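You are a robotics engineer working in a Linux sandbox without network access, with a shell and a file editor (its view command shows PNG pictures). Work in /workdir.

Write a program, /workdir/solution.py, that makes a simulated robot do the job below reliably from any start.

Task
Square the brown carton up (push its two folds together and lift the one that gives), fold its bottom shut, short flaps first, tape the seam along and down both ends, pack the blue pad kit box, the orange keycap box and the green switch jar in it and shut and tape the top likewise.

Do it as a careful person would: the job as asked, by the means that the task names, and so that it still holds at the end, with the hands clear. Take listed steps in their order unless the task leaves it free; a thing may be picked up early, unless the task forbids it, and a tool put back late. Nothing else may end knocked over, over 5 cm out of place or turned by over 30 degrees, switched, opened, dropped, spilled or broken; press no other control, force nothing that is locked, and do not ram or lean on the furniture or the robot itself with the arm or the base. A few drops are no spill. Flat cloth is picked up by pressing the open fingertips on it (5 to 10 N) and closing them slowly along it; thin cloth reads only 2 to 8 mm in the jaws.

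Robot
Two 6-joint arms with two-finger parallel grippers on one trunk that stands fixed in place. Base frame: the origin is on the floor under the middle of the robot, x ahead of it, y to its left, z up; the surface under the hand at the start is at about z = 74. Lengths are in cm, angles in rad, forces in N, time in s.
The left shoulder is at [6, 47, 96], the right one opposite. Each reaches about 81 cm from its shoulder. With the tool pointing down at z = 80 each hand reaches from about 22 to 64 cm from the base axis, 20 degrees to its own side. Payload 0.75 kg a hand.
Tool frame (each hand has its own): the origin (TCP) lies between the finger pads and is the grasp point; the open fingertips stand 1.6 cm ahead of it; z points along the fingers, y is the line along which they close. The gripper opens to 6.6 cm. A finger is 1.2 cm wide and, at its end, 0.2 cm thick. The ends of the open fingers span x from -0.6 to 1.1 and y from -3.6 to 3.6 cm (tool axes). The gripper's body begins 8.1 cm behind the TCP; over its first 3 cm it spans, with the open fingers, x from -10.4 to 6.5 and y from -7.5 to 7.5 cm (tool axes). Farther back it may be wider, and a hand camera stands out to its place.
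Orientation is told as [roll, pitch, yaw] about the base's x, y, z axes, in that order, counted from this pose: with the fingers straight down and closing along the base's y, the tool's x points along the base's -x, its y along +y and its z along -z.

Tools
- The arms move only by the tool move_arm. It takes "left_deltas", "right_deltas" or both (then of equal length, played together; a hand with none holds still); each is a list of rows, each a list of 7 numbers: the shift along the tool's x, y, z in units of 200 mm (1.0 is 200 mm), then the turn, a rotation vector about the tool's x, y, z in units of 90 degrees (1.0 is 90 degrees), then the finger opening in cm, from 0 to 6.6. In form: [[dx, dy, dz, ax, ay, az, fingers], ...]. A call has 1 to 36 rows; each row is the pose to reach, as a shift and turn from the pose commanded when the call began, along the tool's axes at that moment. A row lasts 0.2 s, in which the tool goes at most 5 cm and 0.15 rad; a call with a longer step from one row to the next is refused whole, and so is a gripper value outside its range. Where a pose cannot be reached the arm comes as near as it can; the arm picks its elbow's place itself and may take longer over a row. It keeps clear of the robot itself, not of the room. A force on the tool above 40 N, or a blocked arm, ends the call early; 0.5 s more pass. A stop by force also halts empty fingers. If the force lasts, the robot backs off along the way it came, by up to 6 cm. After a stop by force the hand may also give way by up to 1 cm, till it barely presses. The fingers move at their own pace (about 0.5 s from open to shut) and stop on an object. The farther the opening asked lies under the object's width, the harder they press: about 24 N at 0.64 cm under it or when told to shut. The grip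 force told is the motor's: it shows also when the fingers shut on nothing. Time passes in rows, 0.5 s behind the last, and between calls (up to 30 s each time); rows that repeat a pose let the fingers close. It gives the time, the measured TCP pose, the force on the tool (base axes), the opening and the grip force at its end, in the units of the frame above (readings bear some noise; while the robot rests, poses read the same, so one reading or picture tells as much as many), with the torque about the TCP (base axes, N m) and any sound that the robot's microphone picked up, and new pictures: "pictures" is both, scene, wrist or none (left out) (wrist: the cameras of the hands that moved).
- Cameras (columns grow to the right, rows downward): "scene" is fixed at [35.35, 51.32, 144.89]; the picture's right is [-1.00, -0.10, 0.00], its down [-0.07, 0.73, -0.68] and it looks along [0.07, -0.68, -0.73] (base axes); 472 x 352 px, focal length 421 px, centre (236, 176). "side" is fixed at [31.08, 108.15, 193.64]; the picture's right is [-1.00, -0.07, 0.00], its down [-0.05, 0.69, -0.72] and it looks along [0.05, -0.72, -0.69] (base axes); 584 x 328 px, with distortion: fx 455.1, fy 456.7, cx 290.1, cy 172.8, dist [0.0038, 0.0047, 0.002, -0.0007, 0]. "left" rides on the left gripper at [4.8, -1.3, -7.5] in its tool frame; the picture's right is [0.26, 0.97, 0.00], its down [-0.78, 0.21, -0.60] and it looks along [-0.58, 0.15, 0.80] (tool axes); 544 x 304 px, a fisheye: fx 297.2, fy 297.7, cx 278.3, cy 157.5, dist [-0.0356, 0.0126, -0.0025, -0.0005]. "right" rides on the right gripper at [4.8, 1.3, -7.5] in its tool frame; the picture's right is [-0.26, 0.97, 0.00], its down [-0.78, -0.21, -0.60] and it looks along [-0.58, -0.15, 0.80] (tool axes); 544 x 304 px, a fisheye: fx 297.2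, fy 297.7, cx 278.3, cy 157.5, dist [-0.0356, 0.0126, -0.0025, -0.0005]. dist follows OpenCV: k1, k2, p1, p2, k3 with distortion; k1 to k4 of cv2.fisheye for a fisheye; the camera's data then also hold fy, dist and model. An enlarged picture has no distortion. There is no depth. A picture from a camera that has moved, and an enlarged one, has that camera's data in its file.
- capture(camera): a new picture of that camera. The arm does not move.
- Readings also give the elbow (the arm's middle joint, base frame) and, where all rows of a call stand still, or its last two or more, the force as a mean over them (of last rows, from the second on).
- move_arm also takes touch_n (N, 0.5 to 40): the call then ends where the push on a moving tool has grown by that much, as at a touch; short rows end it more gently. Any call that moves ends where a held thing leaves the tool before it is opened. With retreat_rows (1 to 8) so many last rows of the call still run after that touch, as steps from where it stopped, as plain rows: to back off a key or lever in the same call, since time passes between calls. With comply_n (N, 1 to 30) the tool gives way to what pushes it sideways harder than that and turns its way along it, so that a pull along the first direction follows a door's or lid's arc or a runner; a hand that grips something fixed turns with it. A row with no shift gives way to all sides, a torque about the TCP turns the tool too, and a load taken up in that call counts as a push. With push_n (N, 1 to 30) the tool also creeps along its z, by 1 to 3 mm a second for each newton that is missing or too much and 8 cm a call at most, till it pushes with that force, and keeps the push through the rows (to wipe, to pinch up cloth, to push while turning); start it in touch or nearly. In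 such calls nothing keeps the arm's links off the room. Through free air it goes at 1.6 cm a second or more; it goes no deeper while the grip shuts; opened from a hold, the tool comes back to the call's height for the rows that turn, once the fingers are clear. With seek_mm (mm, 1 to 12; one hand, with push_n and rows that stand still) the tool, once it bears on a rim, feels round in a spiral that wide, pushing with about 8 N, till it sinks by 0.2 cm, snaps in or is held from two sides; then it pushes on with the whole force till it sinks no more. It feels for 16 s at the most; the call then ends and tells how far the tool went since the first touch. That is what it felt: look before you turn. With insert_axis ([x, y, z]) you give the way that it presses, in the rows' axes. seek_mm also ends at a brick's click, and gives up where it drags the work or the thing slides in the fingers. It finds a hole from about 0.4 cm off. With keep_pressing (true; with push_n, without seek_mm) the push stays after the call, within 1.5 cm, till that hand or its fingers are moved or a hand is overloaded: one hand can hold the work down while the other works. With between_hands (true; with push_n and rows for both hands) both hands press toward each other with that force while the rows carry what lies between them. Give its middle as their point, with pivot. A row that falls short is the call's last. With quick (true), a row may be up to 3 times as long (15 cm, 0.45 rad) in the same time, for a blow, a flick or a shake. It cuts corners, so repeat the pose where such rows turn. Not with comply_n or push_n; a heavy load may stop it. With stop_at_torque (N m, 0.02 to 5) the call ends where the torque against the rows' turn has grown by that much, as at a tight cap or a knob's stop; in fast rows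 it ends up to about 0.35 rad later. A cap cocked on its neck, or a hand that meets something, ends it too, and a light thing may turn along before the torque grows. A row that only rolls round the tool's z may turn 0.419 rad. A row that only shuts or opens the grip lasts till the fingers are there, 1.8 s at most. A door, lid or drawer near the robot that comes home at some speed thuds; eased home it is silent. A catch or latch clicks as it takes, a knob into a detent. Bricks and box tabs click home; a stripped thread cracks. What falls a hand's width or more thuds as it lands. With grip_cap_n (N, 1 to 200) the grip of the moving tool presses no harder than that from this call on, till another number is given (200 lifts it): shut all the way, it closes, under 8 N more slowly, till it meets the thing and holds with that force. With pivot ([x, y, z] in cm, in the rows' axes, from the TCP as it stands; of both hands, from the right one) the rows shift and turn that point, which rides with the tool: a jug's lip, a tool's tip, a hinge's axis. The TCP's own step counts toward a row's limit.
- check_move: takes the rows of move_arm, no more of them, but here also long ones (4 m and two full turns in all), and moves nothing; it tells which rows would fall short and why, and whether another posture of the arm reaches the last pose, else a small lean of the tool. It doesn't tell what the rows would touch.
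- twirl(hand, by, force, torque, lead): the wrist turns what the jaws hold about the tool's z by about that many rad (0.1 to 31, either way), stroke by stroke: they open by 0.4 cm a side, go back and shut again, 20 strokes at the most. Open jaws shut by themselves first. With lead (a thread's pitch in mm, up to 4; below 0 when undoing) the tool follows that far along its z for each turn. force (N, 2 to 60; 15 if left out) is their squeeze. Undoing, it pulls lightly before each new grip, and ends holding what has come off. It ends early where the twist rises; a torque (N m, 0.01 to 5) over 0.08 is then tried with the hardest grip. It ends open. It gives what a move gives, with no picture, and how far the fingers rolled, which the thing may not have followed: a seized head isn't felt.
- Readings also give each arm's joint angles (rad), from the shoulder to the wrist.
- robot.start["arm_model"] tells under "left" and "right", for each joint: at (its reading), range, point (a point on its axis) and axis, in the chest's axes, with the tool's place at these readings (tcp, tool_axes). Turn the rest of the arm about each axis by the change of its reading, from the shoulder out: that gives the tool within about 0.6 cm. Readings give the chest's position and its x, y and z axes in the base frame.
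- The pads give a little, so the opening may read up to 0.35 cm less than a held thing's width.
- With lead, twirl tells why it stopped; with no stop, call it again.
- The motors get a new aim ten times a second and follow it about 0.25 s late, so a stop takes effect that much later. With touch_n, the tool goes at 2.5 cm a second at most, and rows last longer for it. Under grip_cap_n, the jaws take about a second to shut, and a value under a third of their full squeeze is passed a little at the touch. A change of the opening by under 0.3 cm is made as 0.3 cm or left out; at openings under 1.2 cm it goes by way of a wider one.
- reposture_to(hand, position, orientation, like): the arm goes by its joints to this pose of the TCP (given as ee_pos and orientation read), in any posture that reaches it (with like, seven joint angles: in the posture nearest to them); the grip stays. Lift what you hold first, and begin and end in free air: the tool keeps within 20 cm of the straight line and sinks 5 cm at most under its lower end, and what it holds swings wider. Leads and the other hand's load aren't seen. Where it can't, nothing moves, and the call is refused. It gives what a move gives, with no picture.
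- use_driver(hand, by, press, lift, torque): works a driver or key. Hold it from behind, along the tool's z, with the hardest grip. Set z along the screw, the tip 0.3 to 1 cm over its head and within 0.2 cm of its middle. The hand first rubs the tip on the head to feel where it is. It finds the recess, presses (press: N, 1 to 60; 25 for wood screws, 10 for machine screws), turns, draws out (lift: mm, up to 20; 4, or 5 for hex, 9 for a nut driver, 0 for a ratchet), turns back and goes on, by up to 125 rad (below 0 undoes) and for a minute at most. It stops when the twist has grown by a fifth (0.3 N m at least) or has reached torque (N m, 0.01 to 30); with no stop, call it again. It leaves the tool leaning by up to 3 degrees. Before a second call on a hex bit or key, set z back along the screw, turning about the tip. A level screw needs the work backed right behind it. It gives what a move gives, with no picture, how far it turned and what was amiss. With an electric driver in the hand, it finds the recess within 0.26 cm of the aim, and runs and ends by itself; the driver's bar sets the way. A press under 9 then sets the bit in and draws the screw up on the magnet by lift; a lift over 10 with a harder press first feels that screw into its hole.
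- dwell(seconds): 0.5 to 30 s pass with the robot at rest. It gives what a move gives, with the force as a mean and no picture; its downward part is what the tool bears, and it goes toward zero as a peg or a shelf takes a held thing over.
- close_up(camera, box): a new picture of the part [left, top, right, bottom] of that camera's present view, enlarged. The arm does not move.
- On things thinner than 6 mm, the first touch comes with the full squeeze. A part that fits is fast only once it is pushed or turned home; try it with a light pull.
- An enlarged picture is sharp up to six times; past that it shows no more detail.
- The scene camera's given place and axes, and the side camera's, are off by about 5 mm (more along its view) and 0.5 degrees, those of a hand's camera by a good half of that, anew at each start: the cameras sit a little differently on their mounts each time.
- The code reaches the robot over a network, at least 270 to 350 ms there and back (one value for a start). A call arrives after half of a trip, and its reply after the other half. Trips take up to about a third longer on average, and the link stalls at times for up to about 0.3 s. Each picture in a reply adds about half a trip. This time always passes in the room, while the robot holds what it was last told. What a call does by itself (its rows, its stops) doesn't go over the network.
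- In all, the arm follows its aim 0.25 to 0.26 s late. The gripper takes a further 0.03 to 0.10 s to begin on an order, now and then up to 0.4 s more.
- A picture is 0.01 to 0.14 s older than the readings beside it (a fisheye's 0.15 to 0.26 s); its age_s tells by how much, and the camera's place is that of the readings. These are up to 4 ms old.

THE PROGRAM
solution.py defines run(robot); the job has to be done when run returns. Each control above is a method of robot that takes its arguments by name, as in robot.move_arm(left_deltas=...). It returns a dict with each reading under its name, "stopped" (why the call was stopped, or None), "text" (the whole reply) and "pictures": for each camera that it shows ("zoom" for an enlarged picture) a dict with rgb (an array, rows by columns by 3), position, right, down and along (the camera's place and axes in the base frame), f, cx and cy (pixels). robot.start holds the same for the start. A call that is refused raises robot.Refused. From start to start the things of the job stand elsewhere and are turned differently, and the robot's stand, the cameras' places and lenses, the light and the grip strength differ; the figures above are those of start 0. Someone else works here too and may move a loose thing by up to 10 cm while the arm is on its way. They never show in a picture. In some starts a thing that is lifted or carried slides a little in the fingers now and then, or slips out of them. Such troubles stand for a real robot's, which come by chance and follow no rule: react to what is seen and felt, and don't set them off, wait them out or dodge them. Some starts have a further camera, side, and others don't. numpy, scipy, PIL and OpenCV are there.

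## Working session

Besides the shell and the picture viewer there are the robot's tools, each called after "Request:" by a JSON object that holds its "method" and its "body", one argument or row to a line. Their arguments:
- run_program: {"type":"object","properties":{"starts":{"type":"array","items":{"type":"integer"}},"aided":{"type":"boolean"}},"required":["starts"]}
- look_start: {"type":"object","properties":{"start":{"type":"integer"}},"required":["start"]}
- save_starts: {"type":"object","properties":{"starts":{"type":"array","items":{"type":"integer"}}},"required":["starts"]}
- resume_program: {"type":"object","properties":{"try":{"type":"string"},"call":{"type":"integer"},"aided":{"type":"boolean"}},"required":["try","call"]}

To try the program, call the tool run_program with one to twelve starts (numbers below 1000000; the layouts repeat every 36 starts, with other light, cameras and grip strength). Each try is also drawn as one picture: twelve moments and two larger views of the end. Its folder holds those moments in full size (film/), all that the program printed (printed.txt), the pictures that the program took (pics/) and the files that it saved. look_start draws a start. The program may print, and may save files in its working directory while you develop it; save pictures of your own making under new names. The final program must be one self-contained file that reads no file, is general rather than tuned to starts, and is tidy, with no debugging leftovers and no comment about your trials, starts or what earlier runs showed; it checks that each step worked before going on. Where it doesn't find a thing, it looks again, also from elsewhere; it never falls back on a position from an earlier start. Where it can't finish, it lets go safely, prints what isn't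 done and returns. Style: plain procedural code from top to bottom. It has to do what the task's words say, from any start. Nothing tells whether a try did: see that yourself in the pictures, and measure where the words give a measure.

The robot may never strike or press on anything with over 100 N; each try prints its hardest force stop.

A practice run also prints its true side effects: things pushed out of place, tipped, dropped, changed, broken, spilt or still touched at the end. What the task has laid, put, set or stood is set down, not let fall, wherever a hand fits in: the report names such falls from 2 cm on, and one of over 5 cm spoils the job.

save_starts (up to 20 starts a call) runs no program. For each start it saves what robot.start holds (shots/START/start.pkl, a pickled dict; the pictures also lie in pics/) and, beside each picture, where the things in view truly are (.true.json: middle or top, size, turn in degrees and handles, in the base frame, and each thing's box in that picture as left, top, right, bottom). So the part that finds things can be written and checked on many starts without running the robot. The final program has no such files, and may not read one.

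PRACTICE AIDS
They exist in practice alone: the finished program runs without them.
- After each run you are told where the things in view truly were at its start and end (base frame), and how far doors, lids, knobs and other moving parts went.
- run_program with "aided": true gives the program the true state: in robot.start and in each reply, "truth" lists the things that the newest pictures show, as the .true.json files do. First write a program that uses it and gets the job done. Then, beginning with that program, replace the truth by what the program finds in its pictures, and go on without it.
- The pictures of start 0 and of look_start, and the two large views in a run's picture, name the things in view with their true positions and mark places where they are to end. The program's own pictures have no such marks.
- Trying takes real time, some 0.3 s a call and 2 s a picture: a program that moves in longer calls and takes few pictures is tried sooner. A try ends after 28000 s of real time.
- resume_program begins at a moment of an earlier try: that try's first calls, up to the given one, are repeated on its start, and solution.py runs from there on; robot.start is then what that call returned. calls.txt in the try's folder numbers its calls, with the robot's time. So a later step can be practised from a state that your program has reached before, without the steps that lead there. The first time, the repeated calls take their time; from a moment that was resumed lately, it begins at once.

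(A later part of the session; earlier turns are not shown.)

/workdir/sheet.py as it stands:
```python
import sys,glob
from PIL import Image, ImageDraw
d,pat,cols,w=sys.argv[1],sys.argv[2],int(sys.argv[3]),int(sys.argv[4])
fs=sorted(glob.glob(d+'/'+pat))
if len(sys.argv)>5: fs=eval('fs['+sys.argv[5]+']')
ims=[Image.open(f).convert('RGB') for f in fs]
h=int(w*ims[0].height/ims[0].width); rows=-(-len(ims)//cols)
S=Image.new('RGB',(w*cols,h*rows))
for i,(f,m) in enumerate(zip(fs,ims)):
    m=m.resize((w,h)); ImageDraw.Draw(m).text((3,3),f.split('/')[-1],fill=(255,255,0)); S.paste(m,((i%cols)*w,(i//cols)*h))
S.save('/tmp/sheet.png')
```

```bash
cd /workdir; sed -n 288,560p src/c_job.py
```

```text
    move(left=[(tcp + 8 * UP, r), within_reach('left', at(tcp, 98), r)])
    if holding(name):
        travel(left=carry(20))
    if holding(name):
        move(left=carry(16), step=1.5)
        settle(['left'])
        for by in (0, 1, -2, 2.8, -1.8):
            foot = foot + by * (0.8 * l if end else 1.2 * f)
            blocked = any(move(left=carry(*s), step=1.2) or held_up('left') > 1.7 for s in ((12,), (7,), (3,), (1.2,), (1.2, 0)))
            st('in', ['left']); DEV.get('zoom') and (told_in(c, f), zoom('in', c + 9 * UP, 16), shot('in', 'left'))  #dev
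            if not blocked or not holding(name):
                break
        move(left=pose('left') if blocked else carry(-0.2, 0), step=0.6)
        st('down', ['left']); DEV.get('zoom') and told_in(c, f)  #dev
        fingers(min(OPEN, width + 1.2), ['left'], grip_cap_n=200)
        DEV.get('zoom') and (told_in(c, f), zoom('open', c + 9 * UP, 16))  #dev
        move(left=[shifted('left', 3 * UP - 1.2 * end * f), carry(10, 2), carry(19, 2)], step=2)
    fingers(OPEN, ['left'], grip_cap_n=200)


def pack(c, f, top):
    """Packs the things one by one, each until it shows inside the carton; gives the carton's place and flap angles."""
    for name in ITEMS:
        for _ in range(6):
            find_item(name)
            set_aside(name, better_spots(name, [outline(c, f, -17, 17, -17, 16)], outline(c, f, -12, 12, -12, 12)))
            grasp = take_item(name, PACK_LEANS)
            if grasp:
                put_in(name, grasp, c, f)
                c, f, flaps, views = find_standing(c, f, top, SPREAD)
                told_packed(c, f)  #dev
                if shows_inside(views, c, f, name):
                    del S['items'][name]
                    break
        need(name not in S['items'], f'the {name} is not packed')
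        mark('packed')  #dev
    return c, f, flaps


# ---------------------------------------------------------------- squaring the carton

def squaring_place(gun, nose):
    """Where the flat carton has to lie so that the right hand, leaning at its fold, keeps off the tape gun."""
    roll, handle = (gun + turn(UP, heading(nose)) @ p for p in (GUN_ROLL, vec(-10, -0.75, 0)))
    x = max(np.clip(roll[0] - 5.5, 37, 39), S['edge'] + 9)
    return vec(x, max(-9, roll[1] + (38 if roll[0] > 40 else 46), min(handle[1] + 42, -2)), TABLE)


def finger_on(hand, p, spot):
    """The pose that has the shut fingers' end at p, leaning as far as it takes to reach spot."""
    out = at(spot - shoulder(hand), 0)
    far, height = np.linalg.norm(out), spot[2] - TABLE
    lean = max(np.clip(3 * (far - 50) + 0.75 * height, 0, 24), min(3 * (far - 56.5), 10 * height))
    return tip(p, axes(tan(lean) * unit(out) - UP, SIDE[hand] * np.cross(out, UP)), 0)


def drag(c, u, goal, yaw, spots, top, above, press):
    """Presses the fingertips on these spots of the carton and slides it to goal, turning it by yaw."""
    def spot(hand, t, z):
        return at(c + t * (goal - c) + turn(UP, heading(u) + t * yaw) @ spots[hand], z)

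    def touch(hand, t, z):
        return finger_on(hand, spot(hand, t, z), max((spot(hand, k, top) for k in (0, 1)), key=lambda p: np.linalg.norm(p - shoulder(hand))))

    over = {h: touch(h, 0, top + above) for h in spots}
    travel(**{h: (*within_reach(h, p + vec(0, 6 * SIDE[h], 2), r), 0) for h, (p, r, _) in over.items()})
    move(**{h: within_reach(h, p, r) for h, (p, r, _) in over.items()})
    settle(spots)
    move(**{h: touch(h, 0, top + 1.6) for h in spots}, step=0.8)
    bear_down(spots, press)
    st('press', spots)  #dev
    z = {h: (S['aim'][h][0] + S['aim'][h][1] @ vec(0.4, 0, 1.6))[2] for h in spots}
    move(**{h: [touch(h, t, z[h]) for t in (0.25, 0.5, 0.75, 1)] for h in spots}, step=1)
    st('dragged', spots)  #dev
    move(**{h: shifted(h, np.clip(at(S['aim'][h][0] - pose(h)[0], 0), -1, 1)) for h in spots}, step=0.5)
    move(**{h: [(*pose(h), 0), within_reach(h, pose(h)[0] + 8 * UP, pose(h)[1])] for h in spots})


def drag_flat(c, u, goal, angle):
    """Slides the flat carton until it lies square before the robot at goal; or, out of the left hand's reach, half way there."""
    spots, yaw = {'left': vec(-7, -8, 0), 'right': vec(20, -5, 0)}, wrap(-90 - heading(u))
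    spot = c + turn(UP, heading(u)) @ spots['left']
    if not reachable('left', *finger_on('left', spot, spot)[:2], 0.03):
        spots, yaw, goal = {'right': vec(7.5, 0, 0) - 3 * turn(UP, -heading(u)) @ unit(c - goal)}, 0, c + 8 * unit(goal - c)
    drag(c, u, goal, yaw, spots, TABLE + 2 * BOARD, 6.3 + WIDTH * sin(angle), 0.35)
    return goal, turn(UP, yaw) @ u


def fold_stop(c, u, push, height, lean=32, g=0.0):
    """The left hand's pose with its fingertips at the left fold."""
    n = np.cross(UP, u)
    r = axes(tan(lean) * u - UP, -n)
    return tip(c - 3 * n + (push - LENGTH / 2) * u + (height + g * sin(lean)) * UP, r, g, np.sign(r[2, 1]) * g / 2)


def right_fold(c, u, angle, push, press):
    return c - 3 * np.cross(UP, u) + (LENGTH / 2 + (WIDTH - press) * cos(angle) - push) * u + (BOARD + (WIDTH - press) * sin(angle)) * UP


def pop_open(c, u, fork, prop):
    """Pushes the two folds together and lifts the right one. Each hand's lower finger is a foot that sets how high the other meets the fold."""
    r = axes(-tan(29) * u - UP, -np.cross(UP, u))
    lift = dict.fromkeys(HANDS, 0.0)

    def stop(push, height, lean=32):
        return fold_stop(c, u, push, height + lift['left'], lean, prop)

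    def forked(p):
        return tip(p + lift['right'] * UP, r, fork, np.sign(r[2, 1]) * (fork / 2 + 0.2))

    def edge(out, height):
        return forked(right_fold(c, u, 0, -out, 0) + (height + fork / 2 + 0.2 - BOARD) * UP)

    def lever(*steps):
        """Gives the distance that is left between the hands."""
        move(left=[stop(min(p, 1.5), -0.2, np.clip(a - 10, 32, 43)) for a, p in steps], right=[forked(right_fold(c, u, a, p, a / 200)) for a, p in steps], step=0.7)
        return gap(pose('left'), pose('right'))[0]

    travel(left=stop(-2, 7), right=edge(2, 7))
    settle()
    move(left=stop(-2, 1.6), right=edge(2, 1.6), step=0.8)
    bear_down(HANDS, 0.42)
    table = {h: pose(h)[0][2] for h in HANDS}
    lift.update(left=table['left'] - stop(0, 0)[0][2], right=table['right'] - edge(0, 0)[0][2])
    log('lift', np.round(list(lift.values()), 2).tolist(), fork, prop)  #dev
    low = dict.fromkeys(HANDS, 0.15)
    move(left=stop(-2, 0.8), right=edge(2, 0.8))
    for out in (1.9, 1.6, 1.2, 0.8, 0.3, -0.3):
        move(left=stop(-out, low['left']), right=edge(out, low['right']), step=0.5)
        for h in HANDS:
            hover = pose(h)[0][2] - table[h]
            low[h] += 0.15 if hover < 0.03 and out > 0.5 else min(0.14 - hover, 0)
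    log('hover', [round(pose(h)[0][2] - table[h], 2) for h in HANDS], 'span', round(gap(pose('left'), pose('right'))[0], 2))  #dev
    move(left=[stop(p, low['left'] - 0.1) for p in (0.7, 1.1, 1.4, 1.7)], step=0.3,
         right=[edge(-0.9, low['right']), edge(-1.3, 1.7), edge(-1.9, 1.7), edge(-2.5, 1.7)])
    given = lever((14, 2.2)) - lever((22, 1.7), (35, 1.0))
    log('given', round(given, 2)); st('35'); note('35')  #dev
    if given > 0.6:
        lever((50, 0.5), (65, 0.3), (80, 0.3), (90, 0.2), (75, 0), (60, 0), (45, -0.3), (32, -1))
    else:
        lever((22, 1.2), (8, 1.0), (3, 0))
    move(left=shifted('left', -2 * u + 2 * UP), right=shifted('right', 3 * u + UP), step=0.8)


def bend_square(c, u, angle):
    """With the left fold stopped, the right hand goes astride the raised fold and bends the walls so far past square that they stay square."""
    r = axes(-tan(35) * u - UP, -np.cross(UP, u))

    def astride(deg, push=0.0, press=0.0):
        g, back = np.interp(deg, (55, 90), (3.2, 4.5)), 3.35 - 2.2 * max(tan(deg - 90), 0)
        return tip(right_fold(c, u, deg, push, press) - back * u + BOARD * UP, r, g, np.sign(r[2, 1]) * g / 2)

    def clear(deg, push, rise=0.6):
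        p, _, g = astride(deg, push)
        return p + rise * UP, r, g

    travel(left=fold_stop(c, u, -2, 7), right=clear(angle, -4, 5))
    settle()
    move(left=fold_stop(c, u, -2, 1.6), right=clear(angle, -4, 1), step=0.8)
    bear_down(['left'], 0.42)
    lift = pose('left')[0][2] - fold_stop(c, u, 0, 0)[0][2]
    steps = np.linspace(angle, 90, 7)
    move(left=fold_stop(c, u, -0.4, lift + 0.1), right=clear(angle, -0.6, 0.8), step=0.7)
    stopped = move(left=[fold_stop(c, u, 0.3, lift - 0.15, np.clip(a - 10, 32, 43)) for a in steps], right=[clear(a, 0.3) for a in steps], step=0.7)
    st('90', ['right']); note('90')  #dev
    if stopped or not bear_down(['right'], 0.5, 2.5):
        move(right=[clear(a, -1) for a in (80, 65, 50, 35)], step=1)
        move(left=shifted('left', -2 * u + 2 * UP), right=shifted('right', 4 * u + UP), step=1)
        return
    press = astride(90)[0][2] - S['aim']['right'][0][2]
    log('press', round(press, 2))  #dev
    move(right=astride(95, 0, press), step=0.7)
    move(left=[fold_stop(c, u, -6, 3, 43), fold_stop(c, u, -16, 18, 43)])
    for a in range(100, 137, 6):
        move(right=astride(a, 0, press - 0.4 * (a > 115)), step=0.8)
    st('136', ['right']); note('136')  #dev
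    wait(4)
    for a in range(130, 89, -8):
        move(right=astride(a, 0, press - 0.8), step=0.6)
    for by in (u + 1.5 * UP, 2 * u + 3.5 * UP):
        move(right=shifted('right', by), step=0.8)


def square(c, u, goal):
    """Makes a square tube of the flat carton; gives its place, direction and angle."""
    feet = [(1.3, 0), (1.55, 0), (1.05, 0), (1.3, 0.35), (1.8, 0), (0.8, 0.35), (1.3, 0)]
    for _ in range(20):
        c, u, angle, _ = find_tube(c, u)
        mark('tube')  #dev
        if 80 < angle < 104:
            return c, u, angle
        astray = max(np.linalg.norm(c - goal), abs(heading(u) + 90) / 2.5)
        if astray > (1.6 if angle < 9 else 5.5) and angle < 50:
            c, u = drag_flat(c, u, goal, angle)
        elif angle >= 9:
            bend_square(c, u, angle)
        elif feet:
            pop_open(c, u, *feet.pop(0))
    raise Failed('the carton is not squared up')


def stand_up(c, u, angle):
    """Goes astride the lying tube's upper wall until the palm pushes it along, takes it and stands it bottom up on the work place."""
    w = np.cross(UP, u)
    r = axes(w, u)
    middle = c + 7.5 * cos(angle) * u + (BOARD + 7.5 * sin(angle)) * UP
    edge = c + 15 * cos(angle) * u + (BOARD * 1.5 + 15 * sin(angle)) * UP - (WALL / 2 + FLAP) * w
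    travel(right=(*within_reach('right', at(c, 101) - 5 * w + 12 * u, axes(-UP, u - w)), OPEN))

    def enter(depth, rise=0.0):
        poses = [(edge + depth * w + (rise - (depth - 3) / 2 * tan(dip)) * UP, turn(-u, dip) @ r) for dip in range(0, 27, 2)]
        return next((p for p in poses if reachable('right', *p)), poses[-1])

    if move(right=[enter(-3.5, 6)] + [enter(d, 0.6) for d in (-3.5, -1, 2, 3.5, 5, 7, 9, 10.6)], step=1.5):
        return move(right=[enter(-3.5, 0.6), enter(-3.5, 8)], step=1.5)
    fingers(0, ['right'])
    st('pinch', ['right'])  #dev
    place, f, _ = work_place('bottom')
    via, yaw = vec(37, -11, TABLE), wrap(heading(-f) - heading(u))

    def carry(p, height, pitch, spin=0.0):
        m = turn(UP, spin) @ turn(-u, pitch)
        return at(p, TABLE + height) + m @ (edge + 8.6 * w - middle), m @ r

    path = [carry(middle + 2 * w + t * (via - middle - 2 * w), h, a) for t, h, a in ((0, 9.9, 0), (0.4, 14.4, 15), (0.8, 17, 35), (1, 17.8, 55), (1, 17.4, 75), (1, 15.7, 90))]
    path += [carry(via, 15.4, 90, t * yaw) for t in (0.33, 0.66, 1)] + [carry(place, 15.4, 90, yaw)]
    for _ in range(3):
        if move(right=path, step=2) and opening('right') > 0.1:
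            path = [shifted('right', vec(2, 0, 1))] + path[np.argmin([gap(p, pose('right'))[1] for p in path]):]
        else:
            break
    move(right=carry(place, WALL / 2 + FLAP - 0.3, 90, yaw), step=0.7)
    fingers(3, ['right'])
    move(right=shifted('right', 13 * UP))


def shift_carton(c, f, top, goal, g):
    """Takes the open carton by its right long flap and wall and sets it down where it should stand."""
    def grip(p, f, rise):
        return at(p, top + FLAP - BOARD - 7.5 + rise) - (WIDTH + BOARD) / 2 * np.cross(UP, f), axes(-UP, -f)

    travel(right=(*within_reach('right', *grip(c, f, 12)), OPEN))
    settle(['right'])
    move(right=[within_reach('right', *grip(c, f, 8)), grip(c, f, 0)], step=1.5)
    fingers(0, ['right'])
    move(right=[grip(c, f, 1.2), grip(goal, g, 1.2), grip(goal, g, -0.2)], step=1)
    fingers(4, ['right'])
    move(right=within_reach('right', *grip(goal, g, 13)))


# ---------------------------------------------------------------- flaps

def flap_pose(hand, c, f, top, long, angle, radius, g, lean, back, rise=0.0):
    """The hand's pose that has its outer fingertip on a flap, leaning outward and toward the shoulder; and the flap's own way."""
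    inward = -SIDE[hand] * np.cross(UP, f) if long else SIDE[hand] * f
    x = -f if long else SIDE[hand] * np.cross(UP, f)
    hinge = at(c, top - BOARD * (1 if long else 2)) - (WIDTH if long else LENGTH) / 2 * inward
    along, out = sin(angle) * inward + cos(angle) * UP, sin(angle) * UP - cos(angle) * inward
    for more in range(0, 21, 2):
        r = axes(tan(lean) * inward - tan(back + more) * x - UP, x)
        p = tip(hinge + radius * along + BOARD * out + rise * UP, r, abs(g), -np.sign(r[:, 1] @ inward) * g / 2)
        if stretch(hand, *p[:2]) < REACH:
            break
    return p, along


def both(step):
    return step if isinstance(step, dict) else dict.fromkeys(HANDS, step)


def flap_moves(place, steps, step=1.0):
    return move(**{h: [flap_pose(h, *place, *both(s)[h])[0] for s in steps] for h in both(steps[0])}, step=step)
```

```bash
cd /workdir; cat runs/113_start258/log.txt; ls runs/113_start258 | head -50; cat src/devhead.py; cat dg.sh
```

```text
resumed 112_start258 == spread call 615 t=1086
  #1 blue  (array([38.9, 31.3]), 135, 5.4) err [-0.  -0.6] 0
  #2 blue  (array([38.9, 31.6]), 137, 5.4) err [ 0.  -0.3] 2
  #3 blue  (array([38.9, 31.6]), 137, 5.4) err [ 0.  -0.3] 2
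  took blue l p=[39.8 30.8 78.2] err=[-0.   0.1 -0.5] F=[ 1. -1. -7.] o=5.4 g=9.3
took tcp [39.8 30.8 78.2] err [-0.   0.1 -0.5] box {'centre': [38.5, 31.8, 76.8], 'yaw': 135.0, 'tilt': 8, 'foot_top_z': [74.0, 79.6]} carton [35.9 -2.5 79.2]
up tcp [39.8 30.8 97.3] err [-0.1  0.1 -0.7] box {'centre': [38.9, 31.7, 95.1], 'yaw': 137.0, 'tilt': 33, 'foot_top_z': [89.9, 100.3]} carton [35.9 -2.5 79.2]
0 tcp [41.3 25.1 98.6] err [-0.1  0.  -0.5] box {'centre': [40.5, 25.9, 96.0], 'yaw': 130.0, 'tilt': 36, 'foot_top_z': [90.7, 101.4]} carton [35.9 -2.5 79.2]
1 tcp [41.9 19.1 99.1] err [-0.1  0.2 -0.6] box {'centre': [41.2, 20.0, 96.4], 'yaw': 122.0, 'tilt': 36, 'foot_top_z': [90.9, 101.9]} carton [35.9 -2.5 79.2]
2 tcp [41.2 12.9 99.3] err [-0.1  0.1 -0.7] box {'centre': [40.7, 13.8, 96.6], 'yaw': 113.0, 'tilt': 37, 'foot_top_z': [91.0, 102.2]} carton [35.9 -2.5 79.2]
3 tcp [39.5  7.  99.1] err [-0.1  0.1 -0.8] box {'centre': [39.1, 7.9, 96.3], 'yaw': 104.0, 'tilt': 38, 'foot_top_z': [90.6, 102.0]} carton [35.9 -2.5 79.2]
4 tcp [36.7  1.5 98.5] err [-0.2  0.  -0.9] box {'centre': [36.4, 2.4, 95.6], 'yaw': 94.0, 'tilt': 38, 'foot_top_z': [89.9, 101.4]} carton [35.5 -6.3 79.2]
5 tcp [32.8 -3.2 97.7] err [-0.3  0.  -0.8] box {'centre': [32.7, -2.2, 95.0], 'yaw': 81.0, 'tilt': 31, 'foot_top_z': [89.8, 100.3]} carton [ 33.8 -11.3  79.2]
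calls.txt
data
film
film.png
log.txt
pics
printed.txt
s01_up.png
s02_2.png
s03_5.png
solution.py
import os, glob, pickle
from PIL import Image
np.set_printoptions(precision=1, suppress=True, linewidth=200)
DEV = {'n': 0, 'log': None, 'cam': {}, 'warn': set()}
def log(*a):
    if DEV['log'] is None: DEV['log'] = open('log.txt', 'w')
    print(*a, file=DEV['log'], flush=True)
def save(pic, name):
    DEV['n'] += 1
    Image.fromarray(pic['rgb']).save(f"s{DEV['n']:02d}_{str(name).replace(' ','_')}.png")
def zoom(name, p, half=25, cam='side'):
    rb = S['robot']
    if not S.get('side', 1): cam = 'scene'
    if cam not in DEV['cam']: DEV['cam'][cam] = rb.capture(camera=cam)['pictures'][cam]
    c = DEV['cam'][cam]; d = np.asarray(p, float) - c['position']; z = d @ c['along']
    u = np.array([c['cx'] + c['f'] * (d @ c['right']) / z, c['cy'] + c['f'] * (d @ c['down']) / z]); H, W = c['rgb'].shape[:2]
    h = min(half * c['f'] / z, H / 2); w = h * W / H
    u[0] = np.clip(u[0], w, W - w); u[1] = np.clip(u[1], h, H - h)
    save(rb.close_up(camera=cam, box=[int(u[0] - w), int(u[1] - h), int(u[0] + w), int(u[1] + h)])['pictures']['zoom'], name)
def shot(name, cam):
    r = S['robot'].capture(camera=cam); save(r['pictures'][cam], name); return r
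def st(name='', hands=HANDS):
    r = S['reply']
    for h in hands:
        p, R = pose(h)
        log(f"  {name} {h[0]} p={p} err={p - S['aim'][h][0]} F={np.round(r[h + '_ft_force'])} o={r[h + '_opening']} g={r[h + '_grasp_force']}")
class Spy:
    def __init__(s, rb): s.rb = rb; s.start = rb.start; s.Refused = rb.Refused; s.n = 0
    def __getattr__(s, name):
        f = getattr(s.rb, name)
        def g(**k):
            s.n += 1
            r = f(**k)
            for l in (r.get('text') or '').split('\n'):
                if 'out of reach' in l or 'heard' in l or 'left the' in l: log('  TEXT', s.n, l[:160])
            if r.get('stopped'): log('  STOPPED', s.n, r['stopped'][:110])
            return r
        return g
def mark(name):
    os.makedirs('state', exist_ok=True)
    pickle.dump({k: v for k, v in S.items() if k != 'robot'} | {'reply': {a: b for a, b in S['reply'].items() if a != 'pictures'}}, open(f"state/{S['robot'].n}.pkl", 'wb'))
    log(f"== {name} call {S['robot'].n} t={S['reply']['clock']:.0f}")
def start(robot, run=None, call=0):
    rb = Spy(robot)
    if run is None: begin(rb); S['side'] = 'side' in rb.start['pictures']; S['T'] = {}
    else:
        S.update(pickle.load(open(glob.glob(f'/workdir/runs/{run}*/state/{call}.pkl')[0], 'rb'))); S['robot'] = rb; rb.n = call
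    S.setdefault('rips', 0)
    S['aided'] = 'truth' in rb.start
    return rb
HULL = np.array([(x, y, z) for x in (-6, -11.3) for y in (-2.2, 2.2) for z in (-9.5, -13.8)] + [(x, y, z) for x in (-2, 2) for y in (-7.5, 7.5) for z in (-8.1, -11.3)]
    + [(6.3, y, z) for y in (-2, 2) for z in (-7.3, -9.4)] + [(0, 0, 1.6)] + [(x, y, z) for x in (-2.3, 2.3) for y in (-2.3, 2.3) for z in (-15, -22)])
def platform(h, p, r):
    P = p + HULL @ r.T
    return np.maximum(P[:, 0] - 19.9, P[:, 2] - 84).min()
_lead = lead
def lead(h, p, r):
    q, d = joints(h, p, r), stretch(h, p, r)
    bad = [i for i in range(6) if q[i] < LOW[i] + .05 or q[i] > HIGH[i] - .05] + (['far'] if d > 59.3 else [])
    bad += ['body'] if platform(h, p, r) < -1.5 else []
    key = (h, tuple(bad), S['robot'].n)
    if bad and key not in DEV['warn']: DEV['warn'].add(key); log('  LIMIT', S['robot'].n, h, bad, p, np.round(q, 2).tolist(), round(d, 1))
    return _lead(h, p, r)

def resume(robot):
    """Finds the saved state that belongs to this moment; gives the robot and the mark's name."""
    n = os.getcwd().split('start')[-1]
    for d in sorted(glob.glob(f'/workdir/runs/*_start{n}'), reverse=True):
        if d == os.getcwd() or not os.path.exists(d + '/log.txt'): continue
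        for l in open(d + '/log.txt'):
            if l.startswith('== ') and abs(float(l.split('t=')[1]) - robot.start['clock']) < 7:
                w = l.split(); rb = start(robot, d.split('/')[-1], int(w[3])); log('resumed', d[-12:], l.strip()); return rb, w[1]
#!/bin/bash
# digest: marks and placings
cd /workdir; for d in runs/$1*; do echo "## ${d: -3}"; grep -E "marks|^== (flipped|longs|standing|packed|cleared)|gun off|STOPPED|thud|END|CRASH" $d/log.txt | sed -E 's/ +/ /g; s/\[ /[/g' | awk '/marks/{split($0,a,"|"); n=split(a[2],b," "); m=999; for(i=1;i<=n;i++) if(b[i]<m){m=b[i];k=i}; printf "M%s| %d@%d |%s\n",a[1],m,k,a[3]; next} /STOPPED/{printf "STOP%s(%s) ", $2, substr($0,length($0)-75,0) ($0~/left the tool/?"left":$0~/force/?"force":"?"); next} /thud/{printf "THUD%s ",$2; next} {printf "%s; ", $0}' | sed -E 's/ marks//; s/call [0-9]+ //g; s/== //g; s/ gun off home /g/; s/\.([] ])/\1/g'; echo; done
```

```bash
cd /workdir; export OMP_NUM_THREADS=1 OPENBLAS_NUM_THREADS=1; python3 sheet.py runs/113_start258 's0*.png' 3 560; sed -n 560,700p src/c_job.py
```

```text
def flap_approach(place, first):
    """Comes in along each flap, which lies a good twenty degrees inside of its first step, and from above."""
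    paths = {}
    for h, s in both(first).items():
        (p, r, g), _ = flap_pose(h, *place, *s)
        along = flap_pose(h, *place, min(s[0] + 22, 0), *s[1:])[1]
        paths[h] = [(p + 3 * along + (1.5 + 2 * np.hypot(*along[:2]) + 1.5 * (s[2] < 0)) * UP, r, g), (p + 3 * along, r, g), (p, r, g)]
    travel(**{h: path[0] for h, path in paths.items()})
    move(**paths, step=1.5)
    settle()


def flap_push(place, steps):
    """Pushes flaps through these steps, making up for what each arm trails; tells whether they went freely."""
    trail = {h: np.zeros(3) for h in HANDS}
    for step in map(both, steps):
        goals = {h: flap_pose(h, *place, *s) for h, s in step.items()}
        for _ in range(3):
            stopped = move(**{h: (p - trail[h], r, g) for h, ((p, r, g), _) in goals.items()}, step=0.7)
            flap_note(step, place) if DEV.get('flaps') else None  #dev
            if stopped or any(opening(h) > abs(s[2]) + 0.8 or held_up(h) > 3.5 for h, s in step.items()):
                log('  flap blocked'); flap_note(step, place); zoom('blocked', at(place[0], place[2] + 2), 17)  #dev
                return False
            behind = 0
            for h, ((p, _, _), along) in goals.items():
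                miss = trail[h] + 0.8 * (pose(h)[0] - p)
                miss -= (miss @ along) * along * (step[h][0] < 100)
                miss *= min(1, 3 / max(np.linalg.norm(miss), 1e-6))
                behind = max(behind, np.linalg.norm(miss - trail[h]) * (step[h][0] < 60))
                trail[h] = miss
            if behind < 0.5:
                break
    return True


def flap_leave():
    move(**{h: (*pose(h), 4.5) for h in HANDS}, step=1.5)
    move(**{h: within_reach(h, at(pose(h)[0], 103), pose(h)[1]) for h in HANDS}, step=1.5)


SHORT_STEPS = [(-24, 5, 5, 8, 24), (5, 5, 4.4, 14, 24), (20, 5, 4.4, 17, 23), (36, 5, 4.4, 21, 20), (54, 5, 4.4, 26, 15),
               (72, 5, 4.4, 29, 10), (90, 5, 4.4, 30, 7), (98, 4.8, 2.6, 27, 6), (108, 4.6, 0, 22, 6), (122, 4.5, 0, 15, 5),
               (133, 4.4, 0, 11, 5), (142, 4.3, 0, 7, 5), (149, 4.3, 0, 5, 5), (155, 4.3, 0, 4, 5)]
LONG_STEPS = [(-35, 5.2, 4.8, 28, 0), (-15, 5, 4.4, 28, 0), (5, 5.2, 4.2, 30, 0), (15, 5.2, 4.2, 32, 0), (25, 5.2, 4.2, 36, 0), (36, 5.2, 4.2, 40, 0),
              (48, 5.1, 4.2, 46, 0), (62, 5, 3.6, 51, 0), (78, 4.8, 2.6, 50, 0), (93, 4.8, 1.6, 46, 0)]
LONG_HOLD = [(94, 4, 0, 42, 0), (99, 4, 0, 42, 0)]
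LONG_RELEASE = [(70, 5, 1.6, 44, 0), (45, 5.2, 1.6, 42, 0), (30, 5.5, 1.6, 42, 0, 5)]


def fold_shorts(c, f, top, now, most):
    """Folds the short flaps in and creases them, bent past flat, so that they stay down."""
    place = (c, f, top, False)
    steps = [{h: max((t for t in SHORT_STEPS if t[0] <= min(s[0], most[h]))) for h in HANDS} for s in SHORT_STEPS if s[0] > min(min(now) - 35, 60)]
    flap_approach(place, {h: (min(s[0], angle - 24), *s[1:]) for (h, s), angle in zip(steps[0].items(), now)})
    if not flap_push(place, steps[1:] + steps[-1:]):
        return flap_leave()
    flap_moves(place, [(120, 4.3, 0, 14, 5), (90, 4.5, 0, 14, 8), (60, 5, 0, 14, 14), (60, 5, 0, 14, 26, 8)], 1.5)


def long_start(now):
    return min(now, 0) - 22, 5.2, 4.8, 28, 0


def long_steps(now):
    """The steps that bring a long flap from this angle to flat."""
    return [s for s in LONG_STEPS if s[0] > now - 10]


def fold_longs(c, f, top, now):
    """Folds and creases both long flaps at once."""
    place = (c, f, top, True)
    flap_approach(place, dict(zip(HANDS, map(long_start, now))))
    if not flap_push(place, long_steps(min(*now, 0)) + LONG_STEPS[-1:]):
        return flap_leave()
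    flap_moves(place, LONG_RELEASE, 1.5)


def fold_longs_in_turn(c, f, top, now):
    """The left hand, astride its long flap, keeps the near short flap down while the right folds the other; then it folds its own."""
    place, now = (c - 5 * f, f, top, True), np.minimum(now, 0)
    flap_approach(place, {'left': (now[0] - 22, 5.5, OPEN, 12, 5), 'right': long_start(now[1])})
    astride = (0, -1.4, 5.8, 10, 5)
    steps = [{'left': (-65, 2.3, OPEN, 12, 5)}, {'left': astride}] + [{'left': astride, 'right': s} for s in long_steps(now[1])[:-1] + LONG_HOLD]
    if not flap_push(place, steps):
        return flap_leave()
    flap_moves(place, [{'left': s} for s in ((-70, 2, OPEN, 12, 5), (-45, 5.5, OPEN, 15, 5), (-38, 5, 4.8, 28, 0))], 1.5)
    if not flap_push(place, [{'left': s} for s in long_steps(-8) + LONG_STEPS[-1:]]):
        return flap_leave()
    flap_moves(place, LONG_RELEASE, 1.5)


def fold_last_long(c, f, top, now):
    """One hand presses its flap shut and so keeps the carton in place while the other folds the flap that still stands."""
    place, (hand, other) = (c, f, top, True), [HANDS[k] for k in np.argsort(now)]
    flap_approach(place, {hand: long_start(min(now)), other: long_steps(20)[0]})
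    if not flap_push(place, [{other: s} for s in long_steps(40)[:-1] + LONG_HOLD]):
        return flap_leave()
    if not flap_push(place, [{hand: s} for s in long_steps(min(*now, 0)) + LONG_STEPS[-1:]]):
        return flap_leave()
    flap_moves(place, LONG_RELEASE, 1.5)


def spread_longs(c, f, top):
    """Hooks the long flaps from inside and bends them outward until they leave room for the hand; gives the carton's place."""
    def hook(angle, rise=0):
        return angle, 5.2, -OPEN, 8, 8, rise

    for _ in range(3):
        place = (c, f, top, True)
        flap_approach(place, hook(24))
        flap_push(place, map(hook, (0, -12, -24, -36, -50, -64)))
        note('spread')  #dev
        flap_moves(place, [hook(-45), hook(-15), hook(12), hook(12, 8)], 1.5)
        c, f, flaps, _ = find_standing(c, f, top, SPREAD)
        if max(flaps[2:]) < -18:
            break
    return c, f


# ---------------------------------------------------------------- taping

def gun_path(c, nose):
    """From the lying gun's handle up to where it has swung against the hand, which lies back on the way to keep the gun nearly level."""
    tcp = at(c, TABLE + 2.9) + turn(UP, heading(nose)) @ GUN_GRIP
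    options = sorted(((yaw, roll) for yaw in range(-10, 11, 2) for roll in range(-6, 7, 2)), key=np.linalg.norm)
    for back in range(35, -1, -5):
        for yaw, roll in options:
            r = turn(UP, yaw) @ turn(nose, roll) @ axes(-UP, nose)
            path = [(at(tcp + 5 * (a / 62) ** 2 * nose, TABLE + 20.85 * sin(a + 8)), turn(np.cross(nose, UP), back * a / (62 - back)) @ r)
                    for a in np.linspace(0, 62 - back, 5)]
            path.append((path[-1][0] + UP, path[-1][1]))
            q = np.array([joints('right', *p) for p in path + [(path[-1][0] + 12 * UP, path[-1][1]), (tcp + 9 * UP, r)]])
            if np.ptp(q[:, 5]) < 1.2 and np.abs(q[:, 5]).max() < HIGH[5] - 0.06 and q[:, 4].min() > 0.2:
                return path
    raise Failed('the tape gun is out of reach')


def gun_pose(c, f, top, a, h, lean, across=0.0):
    """The right hand's pose that has the roller a along the seam and h over it, the gun leaning toward the robot as nearly so as the arm reaches."""
```

View /tmp/sheet.png

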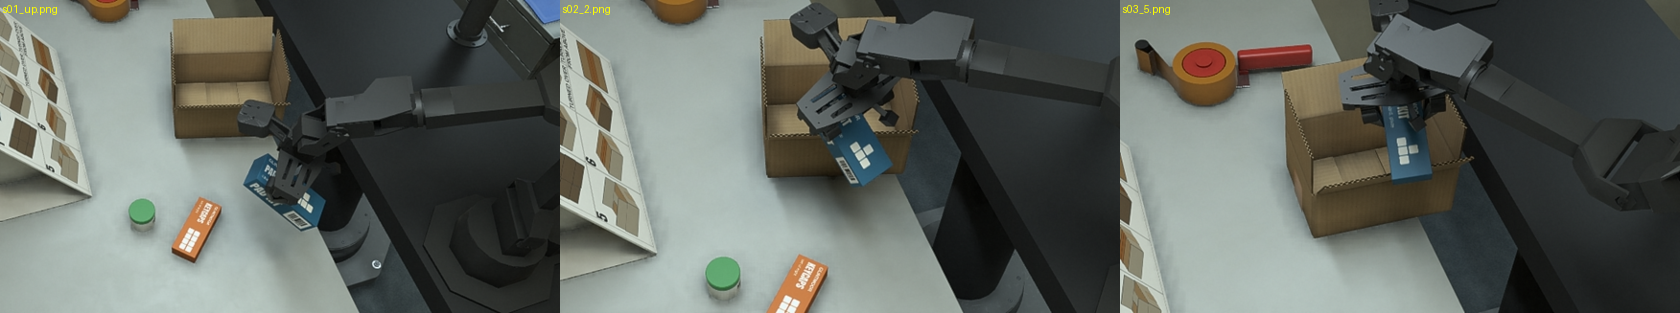

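```bash
cd /workdir; export OMP_NUM_THREADS=1 OPENBLAS_NUM_THREADS=1; awk '/== flipped/{p=1} p' runs/112_start235/log.txt | cut -c1-200 | head -50; for r in runs/*_start127 runs/*_start199 runs/*_start19 runs/*_start163; do echo "# $r"; [ -f $r/log.txt ] && awk '/== spread/{p=1} p' $r/log.txt | grep -E "  (in|down) |carton|stand" | cut -c1-160 | head -5; done
```

```text
== flipped call 558 t=1025
  #43 standing [ 38.1  -3.8 -15.8  92.7   0.1   1.2 -36.3 -33.4] share 0.70
== spread call 583 t=1061
  #44 blue  (array([44.4, 26.2]), -1, 5.4) None
  #45 blue  (array([44.9, 25.7]), -4, 5.4) None
  #46 blue  (array([44.7, 25.8]), -4, 5.4) None
  took blue l p=[46.1 26.2 78.5] err=[ 0.1  0.4 -0.1] F=[ 1.  0. -8.] o=5.43 g=9.5
  in l p=[32.3 -3.2 79.4] err=[ 0.1  0.2 -0.3] F=[ 10. -12.  -7.] o=5.41 g=9.2
  down l p=[32.  -3.2 78.5] err=[-0.2  0.1  0.2] F=[-9. 14.  2.] o=5.41 g=9.8
  #47 standing [ 31.   -1.6   3.7  85.2 -18.2  14.4 -17.4 -31. ] share 0.18
  #48 standing [ 30.3  -1.3 -21.9  82.5  10.9  14.5  -5.8  27.4] share 0.15
  #49 standing [ 32.4   2.2 -41.2 104.8 -32.9   6.2  12.9  12.4] share 0.19
END ['the carton does not stand as it should, and the steps after that are not done']
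# runs/060_start127
# runs/064_start127
# runs/065_start127
  in l p=[32.2 -4.6 80.4] err=[ 0.4 -0.1  0.4] F=[ 2. -2.  1.] o=5.4 g=9.8
  down l p=[31.6 -4.6 78.3] err=[ 0.1 -0.1  0. ] F=[ 4. -5.  1.] o=5.36 g=10.0
FAILED not standing
# runs/089_start199
# runs/090_start199
  #45 standing [ 38.2  -3.6 -15.1  92.4   0.4   1.  -36.2 -36.2] share 0.80
  in l p=[32.3 -3.2 78.9] err=[ 0.   0.1 -0.8] F=[ 11. -16.  -8.] o=5.41 g=10.1
  down l p=[32.2 -3.2 78.3] err=[-0.   0.1  0. ] F=[-9. 12.  1.] o=5.38 g=9.2
  #49 standing [ 38.3  -3.6 -15.2  92.3   0.6   1.3 -38.2 -36. ] share 0.86
  in l p=[43.2 -6.5 79.3] err=[-0.3 -0.2  0.5] F=[-12.  13.   3.] o=4.69 g=9.8
# runs/091_start199
# runs/094_start199
# runs/096_start199
# runs/043_start19
# runs/082_start163
  #48 standing [ 39.1  -3.9 -16.7  92.5  -0.2   1.2 -35.8 -36. ] share 0.82
  in l p=[33.4 -3.4 80.2] err=[0.2 0.  0.5] F=[-10.  16.  -0.] o=5.38 g=12.3
  down l p=[33.6 -3.5 78.8] err=[ 0.3 -0.   0.5] F=[-4.  7.  0.] o=5.38 g=11.7
  #52 standing [ 39.1  -3.8 -16.2  92.7   0.3   1.1 -34.3 -36. ] share 0.85
  in l p=[44.2 -6.7 79. ] err=[-0.1 -0.1  0.1] F=[-12.  15.   2.] o=4.69 g=13.0
```

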